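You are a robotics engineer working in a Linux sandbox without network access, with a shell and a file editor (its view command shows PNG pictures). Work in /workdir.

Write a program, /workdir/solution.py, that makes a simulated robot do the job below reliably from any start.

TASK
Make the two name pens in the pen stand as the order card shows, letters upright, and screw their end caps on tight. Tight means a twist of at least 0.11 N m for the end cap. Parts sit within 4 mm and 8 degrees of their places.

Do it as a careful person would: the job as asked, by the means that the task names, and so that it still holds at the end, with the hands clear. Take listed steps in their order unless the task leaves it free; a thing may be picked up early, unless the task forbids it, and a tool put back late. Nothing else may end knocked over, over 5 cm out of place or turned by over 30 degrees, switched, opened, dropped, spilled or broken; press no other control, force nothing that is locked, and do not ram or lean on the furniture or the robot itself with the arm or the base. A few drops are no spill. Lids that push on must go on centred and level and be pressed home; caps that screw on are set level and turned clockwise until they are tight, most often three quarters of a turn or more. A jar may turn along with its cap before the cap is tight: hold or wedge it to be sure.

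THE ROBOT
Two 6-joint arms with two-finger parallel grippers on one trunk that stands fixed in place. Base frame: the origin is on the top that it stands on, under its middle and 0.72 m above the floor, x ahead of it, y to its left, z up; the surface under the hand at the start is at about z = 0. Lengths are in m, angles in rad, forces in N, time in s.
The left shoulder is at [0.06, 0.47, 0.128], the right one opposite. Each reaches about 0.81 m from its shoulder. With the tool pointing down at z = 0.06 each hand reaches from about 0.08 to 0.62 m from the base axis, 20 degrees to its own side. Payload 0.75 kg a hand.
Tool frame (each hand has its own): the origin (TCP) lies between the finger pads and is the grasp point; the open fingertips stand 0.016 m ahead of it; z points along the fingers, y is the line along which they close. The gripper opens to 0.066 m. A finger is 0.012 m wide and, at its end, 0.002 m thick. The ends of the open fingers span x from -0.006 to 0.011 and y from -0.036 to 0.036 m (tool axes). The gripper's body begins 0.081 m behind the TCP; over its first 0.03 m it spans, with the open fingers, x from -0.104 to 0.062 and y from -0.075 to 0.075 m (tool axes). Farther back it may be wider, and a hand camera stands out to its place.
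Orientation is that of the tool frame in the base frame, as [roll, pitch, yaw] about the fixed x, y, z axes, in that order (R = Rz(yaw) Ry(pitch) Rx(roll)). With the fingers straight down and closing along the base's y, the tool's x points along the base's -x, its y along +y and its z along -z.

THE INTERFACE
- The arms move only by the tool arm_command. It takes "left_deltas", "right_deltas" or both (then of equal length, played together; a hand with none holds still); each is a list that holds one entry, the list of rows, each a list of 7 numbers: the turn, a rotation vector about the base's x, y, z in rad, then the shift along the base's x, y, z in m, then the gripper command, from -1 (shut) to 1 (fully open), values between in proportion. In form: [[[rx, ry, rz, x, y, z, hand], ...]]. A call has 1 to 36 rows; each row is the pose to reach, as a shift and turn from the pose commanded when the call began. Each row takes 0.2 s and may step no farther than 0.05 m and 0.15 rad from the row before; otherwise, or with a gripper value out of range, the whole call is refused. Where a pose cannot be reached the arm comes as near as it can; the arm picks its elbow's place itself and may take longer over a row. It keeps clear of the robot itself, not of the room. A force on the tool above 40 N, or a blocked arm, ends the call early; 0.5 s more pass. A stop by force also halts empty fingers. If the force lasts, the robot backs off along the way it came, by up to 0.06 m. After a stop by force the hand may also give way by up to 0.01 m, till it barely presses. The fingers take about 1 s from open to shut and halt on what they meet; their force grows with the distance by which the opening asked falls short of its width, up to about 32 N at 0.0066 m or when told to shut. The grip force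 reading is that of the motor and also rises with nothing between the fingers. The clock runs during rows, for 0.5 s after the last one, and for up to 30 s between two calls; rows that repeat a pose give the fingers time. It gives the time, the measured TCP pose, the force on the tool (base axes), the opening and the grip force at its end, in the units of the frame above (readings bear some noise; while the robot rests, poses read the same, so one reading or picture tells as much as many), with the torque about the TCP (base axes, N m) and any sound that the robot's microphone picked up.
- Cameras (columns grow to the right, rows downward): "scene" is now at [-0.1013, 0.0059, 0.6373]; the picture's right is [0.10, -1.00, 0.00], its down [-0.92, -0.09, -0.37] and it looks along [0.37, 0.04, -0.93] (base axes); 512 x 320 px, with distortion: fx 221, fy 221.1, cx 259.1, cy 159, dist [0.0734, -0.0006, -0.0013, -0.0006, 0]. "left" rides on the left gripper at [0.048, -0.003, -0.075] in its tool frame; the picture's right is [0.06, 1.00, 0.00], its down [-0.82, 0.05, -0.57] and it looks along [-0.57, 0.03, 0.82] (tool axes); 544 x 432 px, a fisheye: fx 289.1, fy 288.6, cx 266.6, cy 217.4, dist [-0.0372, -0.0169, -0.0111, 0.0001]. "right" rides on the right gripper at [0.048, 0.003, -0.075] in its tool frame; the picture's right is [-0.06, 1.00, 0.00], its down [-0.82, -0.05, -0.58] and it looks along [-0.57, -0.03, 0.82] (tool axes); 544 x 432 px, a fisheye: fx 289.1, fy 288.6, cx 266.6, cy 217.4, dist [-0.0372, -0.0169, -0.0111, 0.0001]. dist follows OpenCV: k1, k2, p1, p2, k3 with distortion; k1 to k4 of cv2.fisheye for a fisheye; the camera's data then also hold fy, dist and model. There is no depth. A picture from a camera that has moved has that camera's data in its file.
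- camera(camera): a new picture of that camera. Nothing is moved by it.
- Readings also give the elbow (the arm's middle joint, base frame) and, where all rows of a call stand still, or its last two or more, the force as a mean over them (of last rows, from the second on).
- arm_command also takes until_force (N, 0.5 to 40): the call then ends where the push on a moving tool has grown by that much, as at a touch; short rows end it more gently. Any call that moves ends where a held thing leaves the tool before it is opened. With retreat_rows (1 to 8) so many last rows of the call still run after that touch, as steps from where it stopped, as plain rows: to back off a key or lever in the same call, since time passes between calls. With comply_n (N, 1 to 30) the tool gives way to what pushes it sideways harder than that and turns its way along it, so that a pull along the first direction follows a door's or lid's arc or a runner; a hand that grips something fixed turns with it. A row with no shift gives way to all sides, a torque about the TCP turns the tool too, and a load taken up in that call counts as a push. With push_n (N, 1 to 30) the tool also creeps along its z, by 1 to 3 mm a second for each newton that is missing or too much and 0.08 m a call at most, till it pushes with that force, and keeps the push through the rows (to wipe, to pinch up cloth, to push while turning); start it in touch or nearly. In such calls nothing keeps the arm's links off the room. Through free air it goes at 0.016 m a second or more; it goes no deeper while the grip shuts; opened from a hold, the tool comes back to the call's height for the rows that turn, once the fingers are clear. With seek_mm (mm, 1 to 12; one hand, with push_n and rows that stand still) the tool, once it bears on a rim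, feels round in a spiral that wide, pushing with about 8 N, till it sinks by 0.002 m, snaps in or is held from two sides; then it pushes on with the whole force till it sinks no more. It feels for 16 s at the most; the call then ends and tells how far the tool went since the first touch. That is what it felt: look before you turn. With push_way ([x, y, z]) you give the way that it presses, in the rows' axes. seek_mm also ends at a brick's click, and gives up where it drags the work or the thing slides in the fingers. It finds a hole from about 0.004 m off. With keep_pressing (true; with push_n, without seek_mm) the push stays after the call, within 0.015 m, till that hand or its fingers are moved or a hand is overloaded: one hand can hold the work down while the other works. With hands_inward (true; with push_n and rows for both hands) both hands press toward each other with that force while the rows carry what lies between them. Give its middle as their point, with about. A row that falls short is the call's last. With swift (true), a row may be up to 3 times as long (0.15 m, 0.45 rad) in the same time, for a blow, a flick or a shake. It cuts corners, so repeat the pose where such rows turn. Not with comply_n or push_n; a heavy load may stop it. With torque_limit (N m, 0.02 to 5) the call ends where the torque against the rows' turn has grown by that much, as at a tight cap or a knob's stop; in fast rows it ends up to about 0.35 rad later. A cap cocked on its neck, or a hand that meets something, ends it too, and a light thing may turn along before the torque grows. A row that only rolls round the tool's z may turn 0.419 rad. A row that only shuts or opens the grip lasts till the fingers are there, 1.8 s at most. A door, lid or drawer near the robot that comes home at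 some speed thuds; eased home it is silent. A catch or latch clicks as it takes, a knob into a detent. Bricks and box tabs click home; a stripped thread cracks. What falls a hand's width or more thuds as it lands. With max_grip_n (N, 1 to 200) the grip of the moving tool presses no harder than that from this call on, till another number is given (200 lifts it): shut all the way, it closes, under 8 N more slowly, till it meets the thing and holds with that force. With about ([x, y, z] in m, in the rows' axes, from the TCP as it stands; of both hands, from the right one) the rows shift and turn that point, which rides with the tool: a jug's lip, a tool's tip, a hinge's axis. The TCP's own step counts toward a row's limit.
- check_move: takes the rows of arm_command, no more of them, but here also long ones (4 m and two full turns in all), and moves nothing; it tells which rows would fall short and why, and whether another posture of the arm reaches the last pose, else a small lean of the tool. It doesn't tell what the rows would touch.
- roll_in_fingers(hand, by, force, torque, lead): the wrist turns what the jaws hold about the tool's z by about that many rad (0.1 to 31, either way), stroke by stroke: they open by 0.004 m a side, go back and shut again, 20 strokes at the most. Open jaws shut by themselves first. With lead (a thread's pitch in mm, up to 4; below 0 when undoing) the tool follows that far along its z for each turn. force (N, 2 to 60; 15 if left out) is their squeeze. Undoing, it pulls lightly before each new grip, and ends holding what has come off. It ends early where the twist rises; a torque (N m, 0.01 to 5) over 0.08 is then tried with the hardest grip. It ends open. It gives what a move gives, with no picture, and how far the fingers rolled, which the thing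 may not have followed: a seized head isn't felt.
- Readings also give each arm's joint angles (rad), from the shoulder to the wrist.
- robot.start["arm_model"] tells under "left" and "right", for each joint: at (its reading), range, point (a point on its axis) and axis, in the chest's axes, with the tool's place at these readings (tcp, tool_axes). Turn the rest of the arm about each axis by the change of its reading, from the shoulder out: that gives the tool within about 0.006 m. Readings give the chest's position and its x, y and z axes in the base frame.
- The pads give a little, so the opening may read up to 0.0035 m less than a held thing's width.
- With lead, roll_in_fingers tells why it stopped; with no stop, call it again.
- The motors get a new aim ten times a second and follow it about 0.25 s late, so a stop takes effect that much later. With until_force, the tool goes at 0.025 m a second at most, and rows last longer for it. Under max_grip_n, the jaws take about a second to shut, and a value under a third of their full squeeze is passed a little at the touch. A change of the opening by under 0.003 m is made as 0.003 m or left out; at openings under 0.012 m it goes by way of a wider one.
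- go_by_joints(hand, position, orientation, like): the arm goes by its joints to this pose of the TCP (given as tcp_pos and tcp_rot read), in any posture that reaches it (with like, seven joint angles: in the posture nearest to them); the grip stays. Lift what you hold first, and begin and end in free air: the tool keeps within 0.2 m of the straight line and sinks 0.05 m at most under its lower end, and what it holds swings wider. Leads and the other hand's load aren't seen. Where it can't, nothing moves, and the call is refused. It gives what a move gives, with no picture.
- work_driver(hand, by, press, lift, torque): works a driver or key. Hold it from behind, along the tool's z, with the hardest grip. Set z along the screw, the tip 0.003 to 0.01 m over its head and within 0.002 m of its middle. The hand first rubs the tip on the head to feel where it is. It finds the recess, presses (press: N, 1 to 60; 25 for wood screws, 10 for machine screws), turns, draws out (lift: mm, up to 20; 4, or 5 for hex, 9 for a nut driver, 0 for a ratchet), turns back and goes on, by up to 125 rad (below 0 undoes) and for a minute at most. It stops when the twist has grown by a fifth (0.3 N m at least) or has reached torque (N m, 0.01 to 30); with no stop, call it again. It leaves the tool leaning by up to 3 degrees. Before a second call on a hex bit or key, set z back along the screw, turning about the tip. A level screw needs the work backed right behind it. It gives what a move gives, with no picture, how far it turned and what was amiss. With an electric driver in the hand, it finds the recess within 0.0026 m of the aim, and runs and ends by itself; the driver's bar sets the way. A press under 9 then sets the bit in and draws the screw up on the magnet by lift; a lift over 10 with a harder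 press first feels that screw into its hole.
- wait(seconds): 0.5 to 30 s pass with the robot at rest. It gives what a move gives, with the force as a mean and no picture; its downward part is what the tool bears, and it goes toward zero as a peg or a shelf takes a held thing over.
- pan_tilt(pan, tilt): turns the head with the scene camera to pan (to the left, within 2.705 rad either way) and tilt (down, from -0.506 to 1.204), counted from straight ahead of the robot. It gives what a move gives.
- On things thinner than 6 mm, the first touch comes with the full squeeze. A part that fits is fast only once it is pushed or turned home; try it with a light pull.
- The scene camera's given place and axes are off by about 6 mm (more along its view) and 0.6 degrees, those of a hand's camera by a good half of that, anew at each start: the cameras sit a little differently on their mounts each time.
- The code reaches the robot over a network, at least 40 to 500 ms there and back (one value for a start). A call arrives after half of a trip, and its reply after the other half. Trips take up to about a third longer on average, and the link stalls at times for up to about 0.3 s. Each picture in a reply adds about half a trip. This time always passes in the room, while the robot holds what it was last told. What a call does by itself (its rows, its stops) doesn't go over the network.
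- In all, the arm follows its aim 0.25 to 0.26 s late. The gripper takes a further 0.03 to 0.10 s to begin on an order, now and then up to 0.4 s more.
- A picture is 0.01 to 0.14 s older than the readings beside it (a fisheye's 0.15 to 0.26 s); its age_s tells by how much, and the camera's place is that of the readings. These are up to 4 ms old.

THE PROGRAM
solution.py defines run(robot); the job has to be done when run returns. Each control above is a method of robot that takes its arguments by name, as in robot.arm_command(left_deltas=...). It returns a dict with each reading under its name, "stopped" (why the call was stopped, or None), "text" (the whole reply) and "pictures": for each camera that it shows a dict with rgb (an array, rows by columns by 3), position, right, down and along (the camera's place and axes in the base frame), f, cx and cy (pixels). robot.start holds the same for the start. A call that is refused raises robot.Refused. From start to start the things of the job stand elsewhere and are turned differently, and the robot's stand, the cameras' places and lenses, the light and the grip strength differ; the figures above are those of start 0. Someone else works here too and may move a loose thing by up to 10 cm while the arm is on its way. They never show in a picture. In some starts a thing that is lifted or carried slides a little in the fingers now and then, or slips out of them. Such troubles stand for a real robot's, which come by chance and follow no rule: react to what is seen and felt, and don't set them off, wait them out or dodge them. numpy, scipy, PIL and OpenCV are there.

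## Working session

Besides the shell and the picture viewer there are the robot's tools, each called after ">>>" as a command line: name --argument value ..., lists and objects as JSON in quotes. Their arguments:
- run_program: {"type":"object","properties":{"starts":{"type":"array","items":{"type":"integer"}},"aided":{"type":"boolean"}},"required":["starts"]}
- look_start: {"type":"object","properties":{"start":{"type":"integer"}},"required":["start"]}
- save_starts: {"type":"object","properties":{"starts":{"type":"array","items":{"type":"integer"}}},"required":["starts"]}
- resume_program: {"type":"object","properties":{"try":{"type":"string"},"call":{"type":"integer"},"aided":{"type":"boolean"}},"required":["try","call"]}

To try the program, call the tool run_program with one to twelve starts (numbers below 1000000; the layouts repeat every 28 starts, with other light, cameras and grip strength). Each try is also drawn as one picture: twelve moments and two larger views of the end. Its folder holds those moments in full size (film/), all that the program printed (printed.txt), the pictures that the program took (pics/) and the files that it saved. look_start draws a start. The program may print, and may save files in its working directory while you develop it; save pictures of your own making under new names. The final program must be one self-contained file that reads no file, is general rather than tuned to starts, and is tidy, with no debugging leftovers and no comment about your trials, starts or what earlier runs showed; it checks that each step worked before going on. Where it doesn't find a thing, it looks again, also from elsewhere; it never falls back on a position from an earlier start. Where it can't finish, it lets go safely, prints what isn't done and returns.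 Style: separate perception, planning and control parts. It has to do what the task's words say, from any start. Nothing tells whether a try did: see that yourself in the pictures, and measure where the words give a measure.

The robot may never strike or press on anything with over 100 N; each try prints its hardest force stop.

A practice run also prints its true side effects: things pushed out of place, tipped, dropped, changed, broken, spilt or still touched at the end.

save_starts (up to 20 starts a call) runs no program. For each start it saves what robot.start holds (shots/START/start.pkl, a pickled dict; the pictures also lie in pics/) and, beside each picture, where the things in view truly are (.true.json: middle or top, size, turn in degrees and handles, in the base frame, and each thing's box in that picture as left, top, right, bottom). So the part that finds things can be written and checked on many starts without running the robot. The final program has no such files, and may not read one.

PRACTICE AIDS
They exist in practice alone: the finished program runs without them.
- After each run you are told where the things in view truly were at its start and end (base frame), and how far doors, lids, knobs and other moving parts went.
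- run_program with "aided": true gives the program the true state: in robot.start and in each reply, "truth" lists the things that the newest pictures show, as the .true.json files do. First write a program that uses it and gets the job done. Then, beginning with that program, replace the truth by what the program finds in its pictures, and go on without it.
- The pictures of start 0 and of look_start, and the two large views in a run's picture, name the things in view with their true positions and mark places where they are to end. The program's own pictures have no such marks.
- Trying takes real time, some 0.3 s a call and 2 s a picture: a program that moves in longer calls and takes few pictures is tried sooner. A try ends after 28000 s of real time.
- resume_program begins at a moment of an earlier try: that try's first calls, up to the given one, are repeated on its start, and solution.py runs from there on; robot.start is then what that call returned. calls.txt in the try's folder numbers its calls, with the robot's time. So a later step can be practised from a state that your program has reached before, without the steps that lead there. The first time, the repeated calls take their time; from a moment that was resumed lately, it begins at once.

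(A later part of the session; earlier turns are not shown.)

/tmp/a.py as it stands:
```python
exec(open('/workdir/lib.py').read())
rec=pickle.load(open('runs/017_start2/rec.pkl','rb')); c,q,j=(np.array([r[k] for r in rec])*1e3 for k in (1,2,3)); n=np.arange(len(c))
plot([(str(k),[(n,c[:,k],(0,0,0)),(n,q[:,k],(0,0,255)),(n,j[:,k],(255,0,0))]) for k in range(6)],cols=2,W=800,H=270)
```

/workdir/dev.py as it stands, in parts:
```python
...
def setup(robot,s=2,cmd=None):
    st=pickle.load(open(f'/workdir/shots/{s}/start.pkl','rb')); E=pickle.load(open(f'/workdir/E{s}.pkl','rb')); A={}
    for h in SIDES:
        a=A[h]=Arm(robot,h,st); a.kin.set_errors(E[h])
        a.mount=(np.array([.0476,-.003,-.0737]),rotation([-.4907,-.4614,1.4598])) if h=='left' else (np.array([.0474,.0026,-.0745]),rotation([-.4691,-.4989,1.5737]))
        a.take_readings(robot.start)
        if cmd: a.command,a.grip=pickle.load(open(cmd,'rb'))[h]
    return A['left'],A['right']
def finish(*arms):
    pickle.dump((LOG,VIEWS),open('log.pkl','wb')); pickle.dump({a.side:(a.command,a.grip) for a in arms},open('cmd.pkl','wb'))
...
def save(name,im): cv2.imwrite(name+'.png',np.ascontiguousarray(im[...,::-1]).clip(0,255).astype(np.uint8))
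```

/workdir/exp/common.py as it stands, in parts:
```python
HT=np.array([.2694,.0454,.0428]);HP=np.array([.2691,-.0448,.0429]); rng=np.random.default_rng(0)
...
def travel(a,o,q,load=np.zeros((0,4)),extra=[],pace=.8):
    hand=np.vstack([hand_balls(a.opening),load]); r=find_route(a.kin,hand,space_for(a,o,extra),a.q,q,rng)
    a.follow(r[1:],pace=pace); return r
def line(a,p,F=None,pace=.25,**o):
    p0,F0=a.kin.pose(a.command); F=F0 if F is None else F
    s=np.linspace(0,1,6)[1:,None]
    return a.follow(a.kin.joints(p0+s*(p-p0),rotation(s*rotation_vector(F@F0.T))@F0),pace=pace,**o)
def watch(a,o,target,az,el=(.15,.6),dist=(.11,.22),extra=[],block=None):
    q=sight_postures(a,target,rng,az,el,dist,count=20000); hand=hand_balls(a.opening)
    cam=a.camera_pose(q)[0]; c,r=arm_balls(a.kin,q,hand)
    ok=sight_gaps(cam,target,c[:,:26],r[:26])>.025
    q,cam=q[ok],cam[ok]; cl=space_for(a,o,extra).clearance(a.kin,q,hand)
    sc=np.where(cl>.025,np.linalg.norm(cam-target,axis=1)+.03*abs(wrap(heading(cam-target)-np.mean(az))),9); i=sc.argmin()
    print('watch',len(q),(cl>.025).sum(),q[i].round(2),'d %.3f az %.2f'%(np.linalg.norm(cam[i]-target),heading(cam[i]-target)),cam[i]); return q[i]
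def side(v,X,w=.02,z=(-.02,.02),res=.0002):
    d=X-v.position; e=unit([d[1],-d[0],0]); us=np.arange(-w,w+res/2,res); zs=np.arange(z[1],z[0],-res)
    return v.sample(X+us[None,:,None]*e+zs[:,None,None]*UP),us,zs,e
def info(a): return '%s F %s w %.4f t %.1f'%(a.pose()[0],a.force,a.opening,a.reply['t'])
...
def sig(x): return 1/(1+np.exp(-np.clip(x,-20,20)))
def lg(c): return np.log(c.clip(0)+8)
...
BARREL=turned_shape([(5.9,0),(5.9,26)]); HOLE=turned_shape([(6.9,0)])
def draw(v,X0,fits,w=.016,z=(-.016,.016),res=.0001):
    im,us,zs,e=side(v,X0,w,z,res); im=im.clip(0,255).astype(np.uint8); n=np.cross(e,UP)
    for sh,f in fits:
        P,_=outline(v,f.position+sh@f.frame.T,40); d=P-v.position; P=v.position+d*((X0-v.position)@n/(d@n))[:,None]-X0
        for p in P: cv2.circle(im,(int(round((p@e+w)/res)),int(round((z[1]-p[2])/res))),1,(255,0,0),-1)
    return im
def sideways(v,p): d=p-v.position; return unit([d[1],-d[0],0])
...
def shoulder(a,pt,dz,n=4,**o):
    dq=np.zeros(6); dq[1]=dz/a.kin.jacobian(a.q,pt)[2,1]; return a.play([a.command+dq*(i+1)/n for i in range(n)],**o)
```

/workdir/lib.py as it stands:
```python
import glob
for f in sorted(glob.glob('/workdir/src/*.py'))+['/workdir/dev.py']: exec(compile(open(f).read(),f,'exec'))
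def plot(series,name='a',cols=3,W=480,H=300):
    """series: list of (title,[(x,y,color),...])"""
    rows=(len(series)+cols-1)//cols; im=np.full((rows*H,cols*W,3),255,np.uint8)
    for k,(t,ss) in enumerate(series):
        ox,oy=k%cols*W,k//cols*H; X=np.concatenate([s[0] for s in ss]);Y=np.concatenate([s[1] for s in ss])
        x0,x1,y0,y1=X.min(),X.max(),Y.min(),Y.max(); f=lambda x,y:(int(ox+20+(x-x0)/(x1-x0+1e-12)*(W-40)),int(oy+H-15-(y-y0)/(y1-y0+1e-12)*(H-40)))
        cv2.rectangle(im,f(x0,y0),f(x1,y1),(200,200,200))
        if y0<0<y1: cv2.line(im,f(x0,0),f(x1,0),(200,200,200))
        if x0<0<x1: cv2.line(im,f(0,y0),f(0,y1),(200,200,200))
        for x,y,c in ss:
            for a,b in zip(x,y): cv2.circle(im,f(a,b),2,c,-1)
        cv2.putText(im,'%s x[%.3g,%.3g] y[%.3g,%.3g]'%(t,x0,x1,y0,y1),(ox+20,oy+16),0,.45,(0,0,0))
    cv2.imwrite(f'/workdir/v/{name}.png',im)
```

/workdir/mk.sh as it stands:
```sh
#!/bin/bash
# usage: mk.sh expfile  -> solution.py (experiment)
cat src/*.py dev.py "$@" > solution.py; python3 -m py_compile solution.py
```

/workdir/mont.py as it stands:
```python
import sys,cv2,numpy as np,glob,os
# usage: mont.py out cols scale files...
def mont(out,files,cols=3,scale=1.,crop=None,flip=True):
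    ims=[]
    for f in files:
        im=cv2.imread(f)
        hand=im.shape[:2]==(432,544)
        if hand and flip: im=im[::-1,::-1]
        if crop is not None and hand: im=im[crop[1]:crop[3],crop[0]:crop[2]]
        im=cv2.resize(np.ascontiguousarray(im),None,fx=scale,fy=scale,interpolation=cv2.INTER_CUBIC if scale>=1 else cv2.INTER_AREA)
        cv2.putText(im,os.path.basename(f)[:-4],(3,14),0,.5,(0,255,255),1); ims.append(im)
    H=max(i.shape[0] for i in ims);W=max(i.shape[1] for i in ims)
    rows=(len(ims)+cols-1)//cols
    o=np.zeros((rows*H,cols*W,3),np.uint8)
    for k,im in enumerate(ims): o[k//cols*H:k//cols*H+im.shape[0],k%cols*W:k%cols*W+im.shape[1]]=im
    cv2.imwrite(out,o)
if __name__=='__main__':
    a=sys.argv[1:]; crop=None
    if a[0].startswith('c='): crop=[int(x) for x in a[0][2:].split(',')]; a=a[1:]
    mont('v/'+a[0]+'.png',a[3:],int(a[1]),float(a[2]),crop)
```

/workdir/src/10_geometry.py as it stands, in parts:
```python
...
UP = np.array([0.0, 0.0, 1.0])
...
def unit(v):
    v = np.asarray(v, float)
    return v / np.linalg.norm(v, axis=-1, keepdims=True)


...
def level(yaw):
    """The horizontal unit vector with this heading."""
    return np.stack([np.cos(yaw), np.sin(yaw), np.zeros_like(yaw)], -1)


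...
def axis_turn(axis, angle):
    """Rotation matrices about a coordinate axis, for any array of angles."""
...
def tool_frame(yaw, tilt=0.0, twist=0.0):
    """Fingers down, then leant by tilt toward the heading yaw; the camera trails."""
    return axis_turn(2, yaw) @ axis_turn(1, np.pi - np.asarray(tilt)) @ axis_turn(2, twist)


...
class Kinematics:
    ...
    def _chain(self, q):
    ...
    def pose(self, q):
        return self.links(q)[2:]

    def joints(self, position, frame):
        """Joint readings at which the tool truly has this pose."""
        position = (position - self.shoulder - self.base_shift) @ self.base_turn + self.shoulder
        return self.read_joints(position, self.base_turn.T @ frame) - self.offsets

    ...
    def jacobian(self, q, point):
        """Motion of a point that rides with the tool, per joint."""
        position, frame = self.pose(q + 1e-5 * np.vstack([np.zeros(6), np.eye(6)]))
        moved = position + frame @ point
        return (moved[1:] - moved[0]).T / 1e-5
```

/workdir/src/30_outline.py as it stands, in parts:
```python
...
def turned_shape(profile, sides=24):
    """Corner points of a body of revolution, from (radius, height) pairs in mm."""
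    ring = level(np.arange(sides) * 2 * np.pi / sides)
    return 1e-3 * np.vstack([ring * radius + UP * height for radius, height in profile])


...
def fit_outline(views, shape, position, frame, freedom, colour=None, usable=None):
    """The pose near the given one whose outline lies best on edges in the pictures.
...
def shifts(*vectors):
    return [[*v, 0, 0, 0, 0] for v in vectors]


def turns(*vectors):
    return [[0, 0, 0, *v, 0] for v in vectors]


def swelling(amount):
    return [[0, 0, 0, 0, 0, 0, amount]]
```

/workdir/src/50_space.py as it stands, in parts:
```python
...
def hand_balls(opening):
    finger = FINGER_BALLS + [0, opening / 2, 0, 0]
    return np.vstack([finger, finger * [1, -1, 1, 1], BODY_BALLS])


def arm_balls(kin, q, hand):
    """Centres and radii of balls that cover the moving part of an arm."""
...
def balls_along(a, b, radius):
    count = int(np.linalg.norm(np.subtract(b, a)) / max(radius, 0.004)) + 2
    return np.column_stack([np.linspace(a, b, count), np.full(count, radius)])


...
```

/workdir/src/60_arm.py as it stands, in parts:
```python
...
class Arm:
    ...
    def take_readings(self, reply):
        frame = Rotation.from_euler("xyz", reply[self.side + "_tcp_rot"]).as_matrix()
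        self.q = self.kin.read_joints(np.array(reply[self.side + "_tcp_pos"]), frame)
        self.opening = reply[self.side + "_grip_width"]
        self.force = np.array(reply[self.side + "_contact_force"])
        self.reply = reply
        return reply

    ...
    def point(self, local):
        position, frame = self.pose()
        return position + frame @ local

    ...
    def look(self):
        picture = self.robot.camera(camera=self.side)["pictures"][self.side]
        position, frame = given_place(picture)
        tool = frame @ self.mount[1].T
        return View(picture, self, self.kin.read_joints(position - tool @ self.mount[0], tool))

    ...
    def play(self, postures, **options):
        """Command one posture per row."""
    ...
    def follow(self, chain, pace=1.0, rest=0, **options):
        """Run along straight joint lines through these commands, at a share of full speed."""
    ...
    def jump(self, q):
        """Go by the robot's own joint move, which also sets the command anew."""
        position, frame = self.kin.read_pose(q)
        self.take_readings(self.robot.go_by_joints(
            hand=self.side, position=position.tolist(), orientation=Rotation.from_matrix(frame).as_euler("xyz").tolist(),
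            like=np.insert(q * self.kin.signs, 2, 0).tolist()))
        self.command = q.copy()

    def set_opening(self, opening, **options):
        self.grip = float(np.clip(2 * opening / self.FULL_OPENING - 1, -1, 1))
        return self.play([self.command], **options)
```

View /workdir/v/a.png

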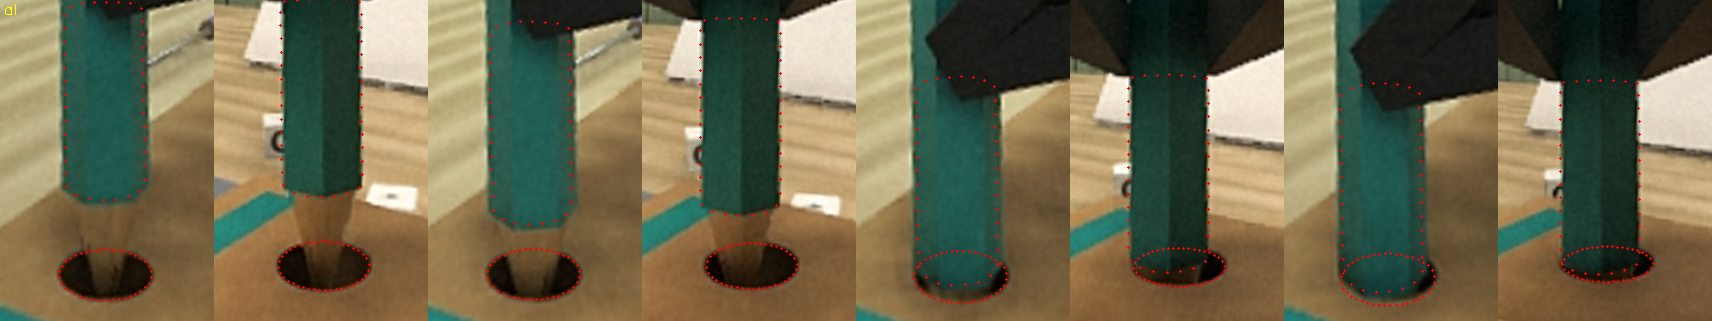

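View /workdir/v/b.png

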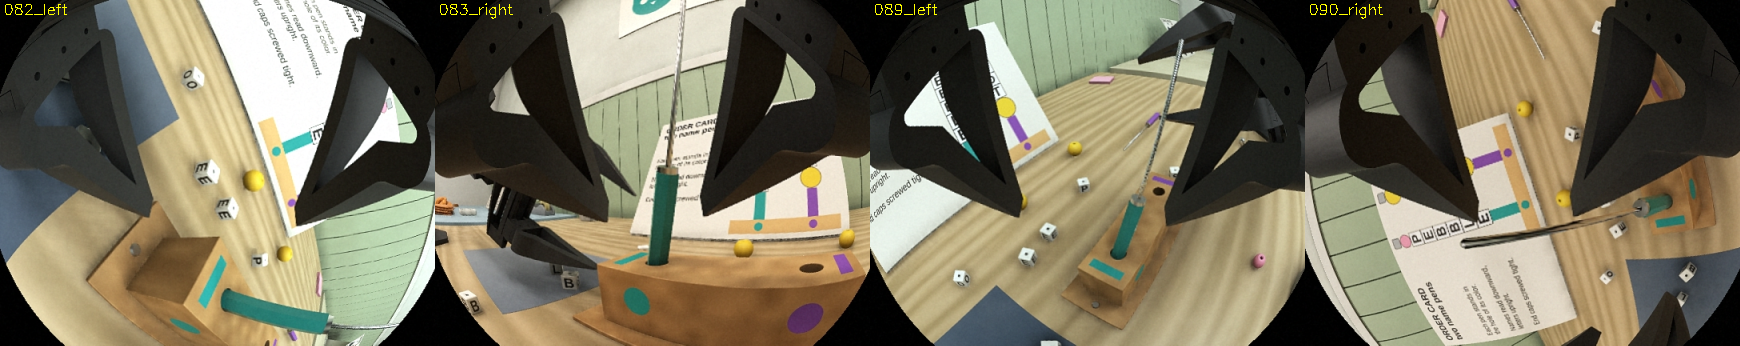

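```bash
cd /workdir && cat > exp/p3.py <<'E'
def run(robot):
    L,R=setup(robot,2); a=R
    L.jump(L.q); R.jump(R.q); L.follow([L.kin.joints(np.array([.3,.35,.2]),tool_frame(-.5))])
    res={}
    sag=np.array([0,.012,.008,0,0,0])
    for name,F in (('vert',tool_frame(1.2,0)),('tilt',tool_frame(1.57,.6))):
        P=np.array([.27,-.02,.2]); q=a.kin.joints(P,F); print(name,q)
        for mode in ('cart','sh','shrelax','gbj','push','wait','relax'):
            out=[]
            for i in range(16):
                a.follow([a.kin.joints(P+[0,0,.025],F)]); line(a,P,pace=.3); a.play([a.command])
                p0=a.pose()[0]; q0=a.q.copy(); z=np.zeros(3)
                if mode=='cart': a.play([a.kin.joints(P-[0,0,.005],F)])
                if mode=='sh': shoulder(a,z,-.005,1)
                if mode in('shrelax','relax'):
                    c=a.q-sag
                    if mode=='shrelax': c[1]=a.command[1]+.01
                    a.play([c])
                if mode=='gbj':
                    c=a.q-sag; c[1]=a.command[1]+.01; a.jump(c)
                if mode=='push':
                    a.play([a.command],push_n=1,push_way=[0,0,-1]); 
                if mode=='wait': a.take_readings(robot.wait(seconds=15))
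                out.append(np.r_[a.pose()[0]-p0,a.q-q0,p0-P]*1e3)
                if mode=='push': a.jump(a.q)
            o=np.array(out); res[name,mode]=o
            print(mode,'mean',o.mean(0)[:3].round(2),'sd',o.std(0)[:3].round(2),'dq',o.mean(0)[3:9].round(1),o.std(0)[3:9].round(1),'arr',o.mean(0)[9:].round(1),o.std(0)[9:].round(1))
    pickle.dump(res,open('res.pkl','wb')); finish(L,R)
E
./mk.sh exp/common.py exp/p3.py
```

```text
(no output)
```

>>> run_program --starts '[2]' --aided true

```text
start 2: the program ran to its end; ended at 1261 s after 931 calls; force stops 0; side effects: none; picture: runs/019_start2/film.png
truly, at the start (base frame, m): teal pen middle [0.302, -0.265, 0.006], turned 180.0 degrees; letter bead middle [0.365, 0.041, 0.008], turned 6.0 degrees; letter bead middle [0.287, 0.193, 0.008], turned -123.0 degrees; letter bead middle [0.274, 0.147, 0.008], turned -139.0 degrees; letter bead middle [0.163, 0.142, 0.008], turned 24.0 degrees; letter bead middle [0.362, 0.081, 0.008], turned 112.0 degrees; letter bead middle [0.38, -0.049, 0.008], turned -133.0 degrees; pink round bead middle [0.123, -0.031, 0.007], turned 83.0 degrees; purple pen middle [0.376, -0.255, 0.006], turned -179.0 degrees; yellow round bead middle [0.435, 0.027, 0.011], turned 15.0 degrees; letter bead middle [0.336, 0.289, 0.008], turned 173.0 degrees; letter bead middle [0.108, 0.288, 0.008], turned -69.0 degrees; letter bead middle [0.405, 0.157, 0.008], turned 41.0 degrees; letter bead middle [0.275, -0.134, 0.008], turned -150.0 degrees; yellow round bead middle [0.448, -0.118, 0.011], turned 35.0 degrees; end cap middle [0.105, -0.269, 0.007], turned 154.0 degrees
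truly, at the end (base frame, m): teal pen middle [0.302, -0.265, 0.006], turned 180.0 degrees; letter bead middle [0.365, 0.041, 0.008], turned 6.0 degrees; letter bead middle [0.287, 0.193, 0.008], turned -123.0 degrees; letter bead middle [0.274, 0.147, 0.008], turned -139.0 degrees; letter bead middle [0.163, 0.142, 0.008], turned 24.0 degrees; letter bead middle [0.362, 0.081, 0.008], turned 112.0 degrees; letter bead middle [0.38, -0.049, 0.008], turned -133.0 degrees; pink round bead middle [0.123, -0.031, 0.007], turned 83.0 degrees; purple pen middle [0.376, -0.255, 0.006], turned -179.0 degrees; yellow round bead middle [0.435, 0.027, 0.011], turned 15.0 degrees; letter bead middle [0.336, 0.289, 0.008], turned 173.0 degrees; letter bead middle [0.108, 0.288, 0.008], turned -69.0 degrees; letter bead middle [0.405, 0.157, 0.008], turned 41.0 degrees; letter bead middle [0.275, -0.134, 0.008], turned -150.0 degrees; end cap middle [0.105, -0.269, 0.007], turned 154.0 degrees; end cap middle [0.173, -0.311, 0.007], turned 104.0 degrees
vert [ 1.0972  0.5419  0.8671  0.0389  1.776  -0.0849]
cart mean [ 0.03 -0.06 -5.36] sd [0.24 0.47 1.21] dq [ -0.   -2.1  21.7   0.2 -18.1   0.5] [0.4 2.5 5.7 0.5 3.2 1.1] arr [  1.3   1.  -17.2] [0.2 0.5 1.5]
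sh mean [ 0.    0.04 -1.07] sd [0.31 0.43 1.09] dq [ 0.2 -0.4  4.3 -0.4 -3.8  0.1] [0.6 1.  4.4 0.9 3.4 0.8] arr [  1.2  -0.  -18.1] [0.5 0.8 1.5]
shrelax mean [ 0.04 -0.53 -2.08] sd [0.37 0.47 1.66] dq [-0.2 -0.8  8.4 -0.7 -4.9 -0.3] [0.8 1.4 7.  1.1 4.7 0.8] arr [  1.9  -1.  -16.9] [0.6 0.7 1.5]
gbj mean [ 0.07  0.12 -0.16] sd [0.16 0.24 0.33] dq [-0.1  0.2  0.1  0.1 -0.7 -0. ] [0.2 0.8 1.5 0.3 2.1 0.9] arr [  1.1   0.8 -17.6] [0.7 0.6 1.2]
push mean [-0.   -0.06 -0.3 ] sd [0.1  0.22 0.59] dq [-0.1 -1.   2.7  0.  -2.1 -0.1] [0.1 1.2 3.6 0.1 2.7 0.3] arr [  1.4   0.9 -18.2] [0.9 0.6 0.8]
wait mean [-0.34 -0.58  1.53] sd [0.24 0.23 0.65] dq [ 0.2 -5.9  4.9 -0.5 -2.4  0. ] [0.7 1.8 1.8 0.9 1.4 0.9] arr [  1.3   0.7 -15.8] [0.6 0.7 2.1]
relax mean [-0.14 -0.16 -0.18] sd [0.18 0.29 1.09] dq [ 0.2  0.2  0.2 -0.3  0.9  0.3] [0.3 1.2 4.5 0.7 3.6 0.6] arr [  0.6   0.8 -17.4] [0.3 0.6 1.6]
tilt [ 0.972   0.1639  1.5655  0.4415  0.983  -0.7443]
cart mean [-0.04 -0.27 -3.63] sd [0.3  0.36 0.93] dq [  0.    0.1  12.7   3.8 -13.8  -7.4] [0.6 0.6 3.1 1.6 2.9 2.9] arr [-0.  -1.7 -7.4] [1.2 1.2 2.5]
sh mean [-0.24  0.22 -1.62] sd [0.59 0.46 1.37] dq [ 0.3  0.7  5.   3.2 -5.9 -4. ] [0.6 1.7 3.6 4.  3.8 4.5] arr [ 1.1 -2.7 -8.5] [0.7 0.7 2. ]
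shrelax mean [-0.18 -0.99 -2.41] sd [0.73 0.76 1.32] dq [-0.6  0.6  5.8  0.1 -1.5 -4.4] [1.6 1.  4.1 1.6 3.6 4. ] arr [ 1.1 -3.2 -8.7] [0.7 0.9 1.4]
gbj mean [ 0.23  0.07 -0.21] sd [0.16 0.18 0.16] dq [-0.   0.3  0.4 -0.5 -1.5 -1. ] [0.4 0.6 1.  1.3 1.4 1.4] arr [ 0.2 -0.9 -7.8] [0.7 0.8 1.4]
push mean [-0.05 -0.11 -0.36] sd [0.1  0.18 0.45] dq [-0.1  0.   1.1  0.3 -0.7 -0.7] [0.3 0.7 1.7 1.  1.7 1.2] arr [ 1.1 -0.6 -9.4] [0.6 1.  1.5]
wait mean [-0.54 -0.44 -1.64] sd [0.37 0.15 0.51] dq [ 0.3  0.2  4.5  1.1 -1.7 -0.2] [0.8 1.4 1.1 0.8 1.6 1.1] arr [ 0.4 -0.8 -7.4] [0.6 0.6 1.6]
relax mean [-0.13 -0.08 -0.19] sd [0.3  0.17 0.25] dq [ 0.1  0.1  0.2 -0.2  0.5 -0.3] [0.4 0.4 1.3 1.  2.4 1.4] arr [ 0.5 -0.8 -7. ] [0.7 0.6 1.6]
```

```bash
cd /workdir && cat > exp/p2.py <<'E'
def run(robot):
    L,R=setup(robot,2,'/workdir/runs/016_start2/cmd.pkl')
    line(R,R.kin.pose(R.command)[0]+[0,0,.05]); line(R,R.kin.pose(R.command)[0]-[0,0,.015])
    rec=[]; c0=R.command.copy(); E=np.eye(6)*1e-3
    def note(): rec.append((R.reply['t'],R.command-c0,R.q-c0,np.array(R.reply['right_joint angles'])[R.kin.JOINTS]-c0))
    note()
    for i in range(4): R.jump(R.command); note()
    print(R.reply['text'][-300:],[r[0] for r in rec])
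    for j,st in ((4,1),(3,1),(0,1),(1,2),(2,2)):
        for s,n in ((1,12),(-1,22),(1,10)):
            for i in range(n): R.jump(R.command+s*st*E[j]); note()
        for i in range(3): R.jump(R.command); note()
    pickle.dump(rec,open('rec.pkl','wb')); finish(L,R)
E
./mk.sh exp/common.py exp/p2.py
```

```text
(no output)
```

>>> resume_program --try "016_start2" --call 40

```text
start 2: the program ran to its end; ended at 219 s after 241 calls; force stops 0; side effects: bead pen0 is still touched; picture: runs/020_start2/film.png
truly, at the start (base frame, m): teal pen middle [0.302, -0.265, 0.006], turned 180.0 degrees; letter bead middle [0.365, 0.041, 0.008], turned 6.0 degrees; letter bead middle [0.287, 0.193, 0.008], turned -123.0 degrees; letter bead middle [0.274, 0.147, 0.008], turned -139.0 degrees; letter bead middle [0.163, 0.142, 0.008], turned 24.0 degrees; letter bead middle [0.362, 0.081, 0.008], turned 112.0 degrees; letter bead middle [0.38, -0.049, 0.008], turned -133.0 degrees; pink round bead middle [0.123, -0.031, 0.007], turned 83.0 degrees; purple pen middle [0.376, -0.255, 0.006], turned -179.0 degrees; yellow round bead middle [0.435, 0.027, 0.011], turned 15.0 degrees; letter bead middle [0.336, 0.289, 0.008], turned 173.0 degrees; letter bead middle [0.108, 0.288, 0.008], turned -69.0 degrees; letter bead middle [0.405, 0.157, 0.008], turned 41.0 degrees; letter bead middle [0.275, -0.134, 0.008], turned -150.0 degrees; yellow round bead middle [0.448, -0.118, 0.011], turned 35.0 degrees; end cap middle [0.105, -0.269, 0.007], turned 154.0 degrees
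truly, at the end (base frame, m): teal pen middle [0.273, 0.045, 0.172], turned -176.0 degrees; letter bead middle [0.365, 0.041, 0.008], turned 6.0 degrees; letter bead middle [0.287, 0.193, 0.008], turned -123.0 degrees; letter bead middle [0.274, 0.147, 0.008], turned -139.0 degrees; letter bead middle [0.163, 0.142, 0.008], turned 24.0 degrees; letter bead middle [0.362, 0.081, 0.008], turned 112.0 degrees; letter bead middle [0.38, -0.049, 0.008], turned -133.0 degrees; pink round bead middle [0.123, -0.031, 0.007], turned 83.0 degrees; purple pen middle [0.376, -0.255, 0.006], turned -179.0 degrees; yellow round bead middle [0.435, 0.027, 0.011], turned 15.0 degrees; letter bead middle [0.336, 0.289, 0.008], turned 173.0 degrees; letter bead middle [0.108, 0.288, 0.008], turned -69.0 degrees; letter bead middle [0.405, 0.157, 0.008], turned 41.0 degrees; yellow round bead middle [0.448, -0.118, 0.011], turned 35.0 degrees; end cap middle [0.105, -0.269, 0.007], turned 154.0 degrees; end cap middle [0.173, -0.311, 0.007], turned 104.0 degrees
0.01, -0.01]
right_grip_width: 0.0115
right_grip_force: 33.2
right_joint angles: [1.393, 0.346, 0.0, 1.761, -1.342, 0.714, 1.805]
right_elbow: [0.0882, -0.315, 0.3901]
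chest position: [0.0002, -0.0, 0.1281]
chest axes: [[1.0, 0.0, 0.0], [0.0, 1.0, 0.0], [0.0, 0.0, 1.0]]
head pan, tilt: [0.11, 1.107] [36.2, 37.0, 37.8, 38.5, 39.3]
```

```bash
cd /workdir && sed -i 's/017_start2/020_start2/' /tmp/a.py && python3 /tmp/a.py
```

```text
(no output)
```

View /workdir/v/a.png

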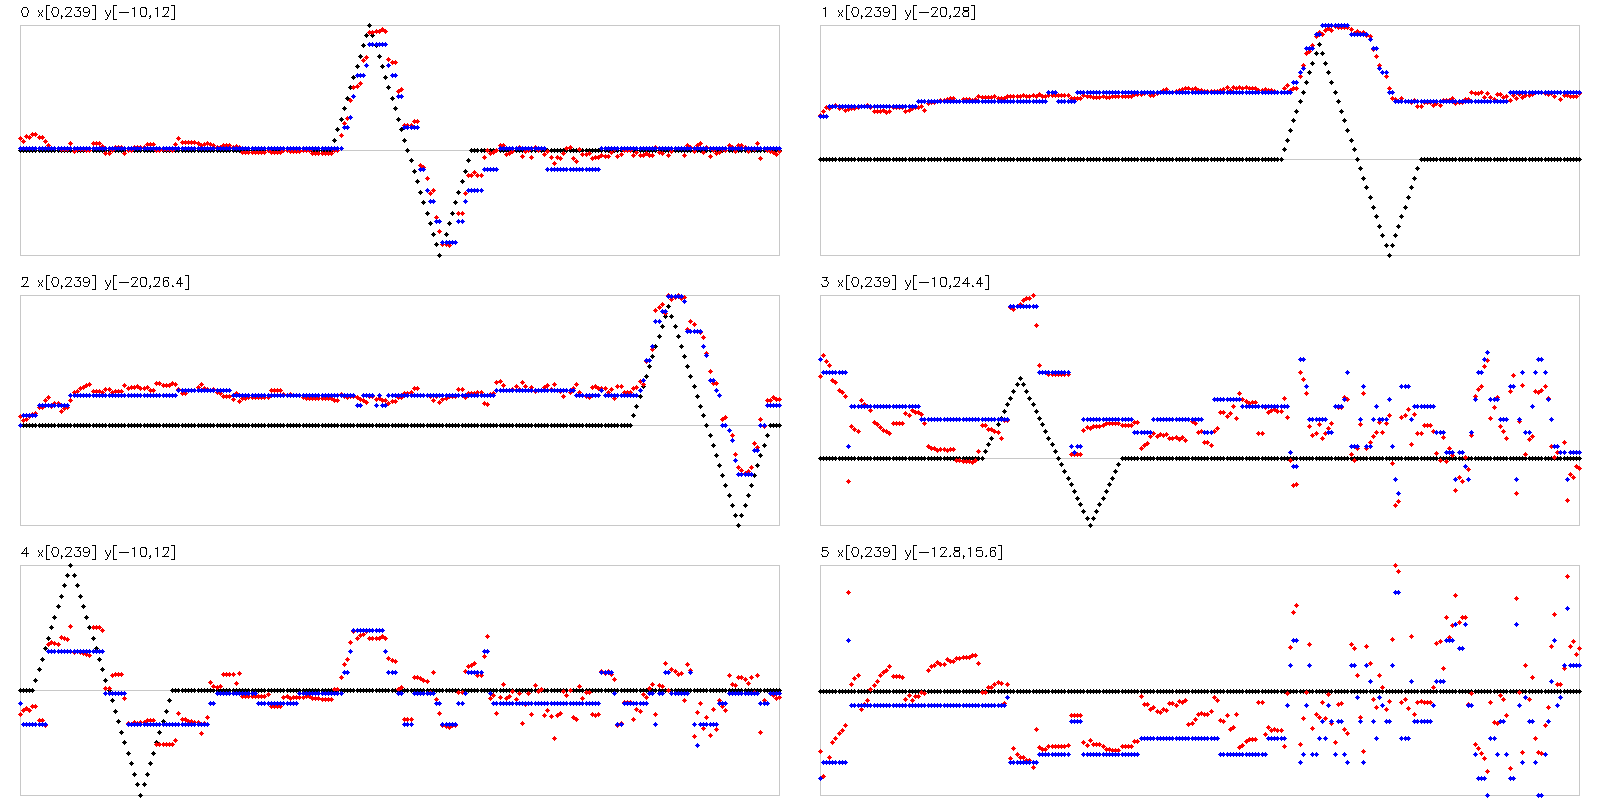

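```bash
cd /workdir && cat >> exp/common.py <<'E'
def sagof(a):
    el,wr,tcp,F=a.kin._chain(a.q); r=lambda p:p@level(a.q[0]); l2=(r(wr)-r(el))*1.3+(r(tcp)-r(wr))*.35; l1=r(el)*2.2+l2
    return np.array([0,.003+.015*l1,.022*l2,-.008*np.sin(a.q[3])*np.sin(a.q[4])*np.sin(a.q[1]+a.q[2]),0,0])
def draw_step(a,pt,d,dz=0):
    """relax all joints; wrist takes d; shoulder takes dz"""
    s=sagof(a); c=a.q-s; J=a.kin.jacobian(a.q,pt); rows=[]
    dq=np.zeros(6); dq[3:5]=np.linalg.solve(J[:2,3:5],d[:2])
    lev=np.linalg.norm(J[:2],axis=0); go=abs(dq)*lev>.00025; dq*=go; dq[5]=-dq[3]*np.cos(a.q[4])*0
    dz=dz-J[2]@dq; k=dz/J[2,1]; kick=np.sign(dq)*.004
    if abs(dz)>.001: dq[1]=k; kick[1]=np.sign(k)*s[1]*.8
    return a.play([c+dq+kick]*2+[c+dq])
E
cat > exp/p2.py <<'E'
def run(robot):
    L,R=setup(robot,2,'/workdir/runs/016_start2/cmd.pkl'); bot,ax=pickle.load(open('/workdir/runs/016_start2/pen.pkl','rb'))
    ims=[]; H={}
    def measure(first=False):
        A=[];b=[];row=[];lean=[]
        for a in (L,R):
            v=a.look(); e=sideways(v,HT)
            if first: H[a]=fit_outline([v],HOLE,HT,np.eye(3),shifts(X*.003,Y*.003),dark)
            h=H[a]
            f=fit_outline([v],BARREL,R.point(bot),np.eye(3),shifts(e*.005,UP*.004)+turns(np.cross(UP,e)*.1)+swelling(.0007),teal,lambda v,p,n:n[:,2]<.5)
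            A.append(e[:2]); b.append((h.position-f.position)@e); lean.append(f.position[2]-HT[2])
            row.append(draw(v,HT,[(HOLE,h),(BARREL,f)],z=(-.008,.03),res=.0002))
        d=np.linalg.solve(A,b); print('err',(d*1e3).round(2),np.array(lean).round(4).tolist(),((R.q-R.command)*1e3).round(0),R.force,'%.4f'%(R.point(bot)[2]-HT[2])); ims.append(np.hstack(row)); return d
    d=measure(True); z=lambda:R.point(bot)[2]-HT[2]
    for att in range(4):
        for i in range(14):
            if np.linalg.norm(d)<.0004 and z()<.003: break
            draw_step(R,bot,d,.0015-z()); d=measure()
        print('down'); draw_step(R,bot,np.zeros(2),-.008); d=measure()
        if z()<-.0035: break
    else: return
    for k in range(2): line(R,R.kin.pose(R.command)[0]-[0,0,.009],pace=.1); print(info(R),z())
    R.set_opening(.02); print(info(R)); R.set_opening(.04)
    line(R,R.kin.pose(R.command)[0]-R.pose()[1][:,2]*.05)
    save('al',np.hstack(ims[-4:]))
    T=HT+[0,0,.15]; pen=[balls_along(HT,T,.01)]
    travel(L,R,watch(L,R,T,(1.8,2.4),extra=pen),extra=pen); travel(R,L,watch(R,L,T,(-2.9,-2.2),extra=pen),extra=pen)
    vs=[L.look(),R.look()]; save('tip',np.hstack([side(v,T,.012,(-.02,.012),.00008)[0] for v in vs]))
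    print(info(L)); finish(L,R)
E
./mk.sh exp/common.py exp/p2.py
```

```text
(no output)
```

>>> resume_program --try "016_start2" --call 40

```text
start 2: the program ran to its end; ended at 64 s after 30 calls; force stops 0; side effects: none; picture: runs/021_start2/film.png
truly, at the start (base frame, m): teal pen middle [0.302, -0.265, 0.006], turned 180.0 degrees; letter bead middle [0.365, 0.041, 0.008], turned 6.0 degrees; letter bead middle [0.287, 0.193, 0.008], turned -123.0 degrees; letter bead middle [0.274, 0.147, 0.008], turned -139.0 degrees; letter bead middle [0.163, 0.142, 0.008], turned 24.0 degrees; letter bead middle [0.362, 0.081, 0.008], turned 112.0 degrees; letter bead middle [0.38, -0.049, 0.008], turned -133.0 degrees; pink round bead middle [0.123, -0.031, 0.007], turned 83.0 degrees; purple pen middle [0.376, -0.255, 0.006], turned -179.0 degrees; yellow round bead middle [0.435, 0.027, 0.011], turned 15.0 degrees; letter bead middle [0.336, 0.289, 0.008], turned 173.0 degrees; letter bead middle [0.108, 0.288, 0.008], turned -69.0 degrees; letter bead middle [0.405, 0.157, 0.008], turned 41.0 degrees; letter bead middle [0.275, -0.134, 0.008], turned -150.0 degrees; yellow round bead middle [0.448, -0.118, 0.011], turned 35.0 degrees; end cap middle [0.105, -0.269, 0.007], turned 154.0 degrees
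truly, at the end (base frame, m): teal pen middle [0.27, 0.047, 0.099], turned -172.0 degrees; letter bead middle [0.365, 0.041, 0.008], turned 6.0 degrees; letter bead middle [0.287, 0.193, 0.008], turned -123.0 degrees; letter bead middle [0.274, 0.147, 0.008], turned -139.0 degrees; letter bead middle [0.163, 0.142, 0.008], turned 24.0 degrees; letter bead middle [0.362, 0.081, 0.008], turned 112.0 degrees; letter bead middle [0.38, -0.049, 0.008], turned -133.0 degrees; pink round bead middle [0.123, -0.031, 0.007], turned 83.0 degrees; purple pen middle [0.376, -0.255, 0.006], turned -179.0 degrees; yellow round bead middle [0.435, 0.027, 0.011], turned 15.0 degrees; letter bead middle [0.336, 0.289, 0.008], turned 173.0 degrees; letter bead middle [0.108, 0.288, 0.008], turned -69.0 degrees; letter bead middle [0.405, 0.157, 0.008], turned 41.0 degrees; letter bead middle [0.275, -0.134, 0.008], turned -150.0 degrees; yellow round bead middle [0.448, -0.118, 0.011], turned 35.0 degrees; end cap middle [0.105, -0.269, 0.007], turned 154.0 degrees
err [0.92 0.11] [0.0118, 0.0133] [-0. 11.  6.  2. -7.  3.] [0.5 1.9 0.3] 0.0105
err [-0.71  1.4 ] [0.0027, 0.0042] [ 1. 16.  8. -5.  3.  7.] [-1.   0.2  0.4] 0.0016
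err [ 0.44 -1.24] [0.0033, 0.0052] [-0. 13.  7. -2. -3.  9.] [-0.4 -0.5  0.4] 0.0029
err [-0.29 -0.45] [0.0035, 0.0051] [-1. 14. 10. -4. -2.  3.] [ 0.1 -2.2 -0.3] 0.0026
err [ 0.06 -0.75] [0.003, 0.0048] [-0. 15.  6.  1. -5. -0.] [-0.2  0.2 -0.9] 0.0018
err [-0.21 -0.16] [0.0026, 0.0042] [-0. 14.  7.  7.  2. -2.] [ 0.3 -0.4 -0.8] 0.0016
down
err [0.04 0.67] [-0.0089, -0.0083] [ 0. 15.  6.  4.  0.  4.] [ 0.8 -0.1 -0.4] -0.0061
[0.2609 0.0403 0.0776] F [-1.2 -1.4  4.2] w 0.0115 t 42.8 -0.008713387245254514
[0.2611 0.0401 0.0694] F [-2.6 -4.   4.3] w 0.0115 t 43.8 -0.01689030974063003
[0.2611 0.0399 0.0672] F [-0.4 -1.6  1.4] w 0.0196 t 44.8
watch 8992 7557 [-1.02  0.12  1.64 -0.24  1.16 -0.23] d 0.110 az 2.16 [0.2131 0.1288 0.237 ]
watch 5370 1833 [ 1.42  0.15  1.9  -1.53  0.89 -2.33] d 0.109 az -2.57 [ 0.1919 -0.0044  0.2504]
[0.243  0.0833 0.1632] F [-3.7  4.8 -1. ] w 0.0659 t 54.7
```

```bash
cd /workdir && python3 mont.py a 3 1 runs/021_start2/tip.png $(ls runs/021_start2/pics/*.png | tail -2)
```

```text
(no output)
```

View /workdir/v/a.png

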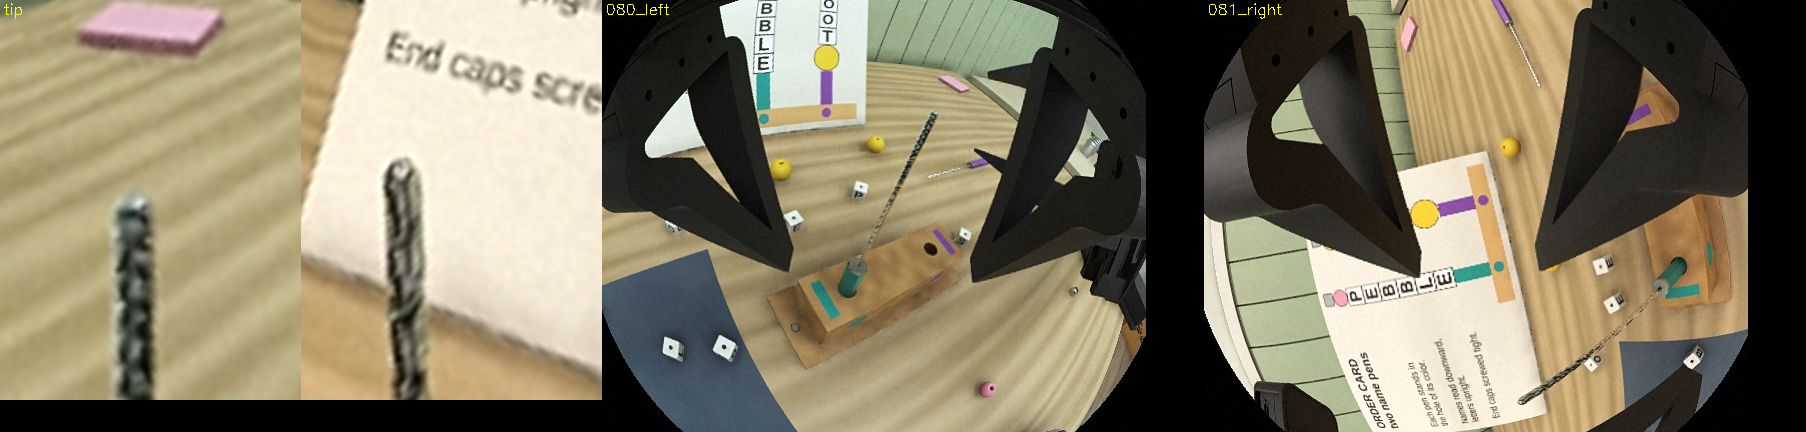

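```bash
cd /workdir && cat >> exp/common.py <<'E'
CUBE=.0075*np.array(list(itertools.product((-1,1),repeat=3)))
ROD=turned_shape([(.6,0),(1.2,-.6),(1.5,-1.5),(1.5,-25)])
white=lambda c:sig((lg(c)[...,2]-lg(c)[...,0]+.33)/.05)*sig((c[...,1]-70)/10)
def not_hidden(a,m=.0012):
    p,F=a.pose(); hw=a.opening/2
    def f(v,P,N):
        l=((P+N*.0007)[:,None]+np.linspace(.001,.06,40)[:,None]*unit(v.position-P)[:,None]-p)@F; back=.016-l[...,2]; y=abs(l[...,1])-hw
        return ~((back>-m)&(abs(l[...,0]-.003)<.0055+.37*back+m)&(y>.087*back-.0003)&(y<.002+.5*back+m)).any(1)
    return f
def find_rod(vs,T,r=.005):
    return fit_outline(vs,ROD,T,np.eye(3),shifts(X*r,Y*r,UP*r*.6)+turns(X*.04,Y*.04),None,lambda v,p,n:n[:,2]>-.3)
def lower(a,p,F,pt=np.zeros(3)):
    line(a,p+[0,0,.015],F); e=p+[0,0,.015]-a.pose()[0]; line(a,p+e,F,pace=.15); print('lower',((a.pose()[0]-p)*1e3).round(1),a.force)
E
cat > exp/b1.py <<'E'
def run(robot):
    L,R=setup(robot,2,'/workdir/runs/021_start2/cmd.pkl')
    T=HT+[0,0,.15]; rod=find_rod([L.look(),R.look()],T); print(rod.position,rod.frame[:,2],rod.score); T=rod.position
    pen=[balls_along(HT,T,.01)]
    c=np.array([.336,.289,.0075]); yaw=np.radians(173-180); F=tool_frame(yaw,.6); tip=np.array([.003,0,.011]); p=c+[0,0,.001]-F@tip
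    L.grip=0.; travel(L,R,L.kin.joints(p+[0,0,.04],F),extra=pen); lower(L,p,F); L.set_opening(0); print(info(L))
    P,Fr=L.pose(); mid=Fr.T@(c-P); mid[1]=0; BF=Fr.T@axis_turn(2,yaw); print(mid)
    line(L,p+[0,0,.05]); F=tool_frame(-np.pi/2,.6); q=L.kin.joints(T+[0,0,.012]-F@mid,F); print(q)
    cc,r=arm_balls(L.kin,q,hand_balls(.015))
    travel(R,L,watch(R,L,T,(2.9,3.5),extra=pen+[np.c_[cc,r]]),extra=pen)
    travel(L,R,L.kin.joints(T+[0,0,.045]-F@mid,F),extra=pen); line(L,T+[0,0,.016]-F@mid)
    vs=[L.look(),R.look()]; rod=find_rod(vs,T,.003)
    cube=fit_outline(vs,CUBE,L.point(mid),L.pose()[1]@BF,shifts(*np.eye(3)*.003)+turns(*np.eye(3)*.08)+swelling(.0004),white,not_hidden(L))
    print(rod,cube,L.point(mid))
    save('m',np.hstack([draw(v,T,[(ROD,rod),(CUBE,cube)],z=(-.01,.03),res=.0001) for v in vs]))
    pickle.dump((T,mid,BF),open('b.pkl','wb')); finish(L,R)
E
./mk.sh exp/common.py exp/b1.py; tail -1 runs/021_start2/calls.txt
```

```text
70 64.5 s camera
```

>>> resume_program --try "021_start2" --call 70

```text
start 2: the program ran to its end; ended at 83 s after 12 calls; force stops 0; side effects: bead is still touched; picture: runs/022_start2/film.png
truly, at the start (base frame, m): teal pen middle [0.302, -0.265, 0.006], turned 180.0 degrees; letter bead middle [0.365, 0.041, 0.008], turned 6.0 degrees; letter bead middle [0.287, 0.193, 0.008], turned -123.0 degrees; letter bead middle [0.274, 0.147, 0.008], turned -139.0 degrees; letter bead middle [0.163, 0.142, 0.008], turned 24.0 degrees; letter bead middle [0.362, 0.081, 0.008], turned 112.0 degrees; letter bead middle [0.38, -0.049, 0.008], turned -133.0 degrees; pink round bead middle [0.123, -0.031, 0.007], turned 83.0 degrees; purple pen middle [0.376, -0.255, 0.006], turned -179.0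 degrees; yellow round bead middle [0.435, 0.027, 0.011], turned 15.0 degrees; letter bead middle [0.336, 0.289, 0.008], turned 173.0 degrees; letter bead middle [0.108, 0.288, 0.008], turned -69.0 degrees; letter bead middle [0.405, 0.157, 0.008], turned 41.0 degrees; letter bead middle [0.275, -0.134, 0.008], turned -150.0 degrees; yellow round bead middle [0.448, -0.118, 0.011], turned 35.0 degrees; end cap middle [0.105, -0.269, 0.007], turned 154.0 degrees
truly, at the end (base frame, m): teal pen middle [0.27, 0.047, 0.099], turned -172.0 degrees; letter bead middle [0.365, 0.041, 0.008], turned 6.0 degrees; letter bead middle [0.287, 0.193, 0.008], turned -123.0 degrees; letter bead middle [0.274, 0.147, 0.008], turned -139.0 degrees; letter bead middle [0.163, 0.142, 0.008], turned 24.0 degrees; letter bead middle [0.362, 0.081, 0.008], turned 112.0 degrees; letter bead middle [0.38, -0.049, 0.008], turned -133.0 degrees; pink round bead middle [0.123, -0.031, 0.007], turned 83.0 degrees; purple pen middle [0.376, -0.255, 0.006], turned -179.0 degrees; yellow round bead middle [0.435, 0.027, 0.011], turned 15.0 degrees; letter bead middle [0.273, 0.048, 0.204], turned 90.0 degrees; letter bead middle [0.108, 0.288, 0.008], turned -69.0 degrees; letter bead middle [0.405, 0.157, 0.008], turned 41.0 degrees; letter bead middle [0.275, -0.134, 0.008], turned -150.0 degrees; yellow round bead middle [0.448, -0.118, 0.011], turned 35.0 degrees; end cap middle [0.105, -0.269, 0.007], turned 154.0 degrees
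[0.268  0.0491 0.1914] [-0.008   0.0133  0.9999] 0.7443400819115356
lower [-0.1 -0.5  1.7] [ 0.1 -1.7  2.3]
[0.3324 0.2887 0.0203] F [-1.1 -1.4  7.3] w 0.0141 t 72.2
[0.0043 0.     0.0126]
[-0.9764  0.0745  1.6291 -0.3684  0.9951  0.792 ]
watch 4134 276 [ 1.49  0.26  1.63 -0.93  1.04 -2.69] d 0.113 az -2.96 [0.1675 0.0307 0.2407]
Fit(position=array([0.267 , 0.0489, 0.192 ]), frame=array([[ 1.    ,  0.    ,  0.0009],
       [-0.    ,  0.9999,  0.0126],
       [-0.0009, -0.0126,  0.9999]]), score=np.float64(0.6959640489423057), swelling=np.float64(0.0)) Fit(position=array([0.2704, 0.049 , 0.201 ]), frame=array([[ 0.0173,  0.9994,  0.0312],
       [-0.9998,  0.0169,  0.0137],
       [ 0.0132, -0.0314,  0.9994]]), score=np.float64(0.520619383867196), swelling=np.float64(-0.0003092377670407672)) [0.2701 0.05   0.2038]
```

View /workdir/runs/022_start2/m.png

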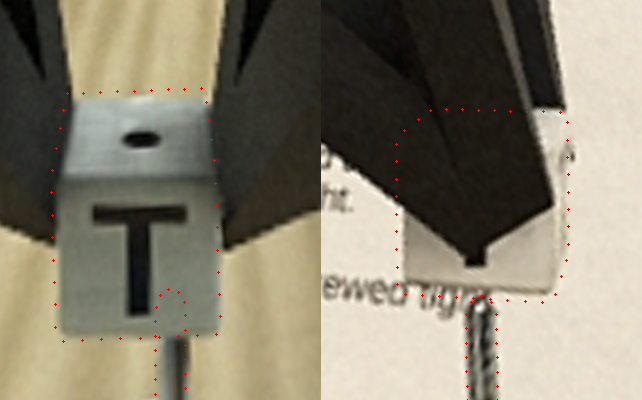

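```bash
cd /workdir && cat > exp/b2.py <<'E'
def run(robot):
    L,R=setup(robot,2,'/workdir/runs/022_start2/cmd.pkl'); T,mid,BF=pickle.load(open('/workdir/runs/022_start2/b.pkl','rb'))
    F=tool_frame(-np.pi/2,.6); ims=[]; T=np.array([.267,.049,.192]); mid=mid+F.T@[.0003,-.001,-.002]
    for i,(dx,dy) in enumerate([(0,0),(1,0),(-1,0),(0,1),(0,-1),(1.5,0),(-1.5,0),(0,1.5),(0,-1.5),(2,0),(0,2),(-2,0),(0,-2),(3,0),(0,3)]):
        line(L,T+[0,0,.05]-F@mid,F,pace=.3)
        vs=[L.look(),R.look()]; rod=find_rod(vs,T,.006); T=rod.position; goal=T+[dx*.001,dy*.001,.0075+.003]
        line(L,goal+[0,0,.008]-F@mid,F)
        for k in range(8):
            e=goal-L.point(mid)
            if np.linalg.norm(e[:2])<.0004 and abs(e[2])<.0015: break
            draw_step(L,mid,e,e[2])
        p0=L.point(mid); im0=side(R.look(),T,.012,(-.008,.018),.00015)[0]
        draw_step(L,mid,np.zeros(2),-.009); p1=L.point(mid)
        print(i,k,'tip',((T-HT)*1e3).round(1),'before',((p0-T)*1e3).round(1),'after',((p1-T)*1e3).round(1),L.force)
        ims.append(np.vstack([im0]+[side(a.look(),T,.012,(-.008,.018),.00015)[0] for a in (R,L)]))
    save('m',np.hstack(ims)); finish(L,R)
E
./mk.sh exp/common.py exp/b2.py; tail -1 runs/022_start2/calls.txt
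```

```text
82 82.5 s camera
```

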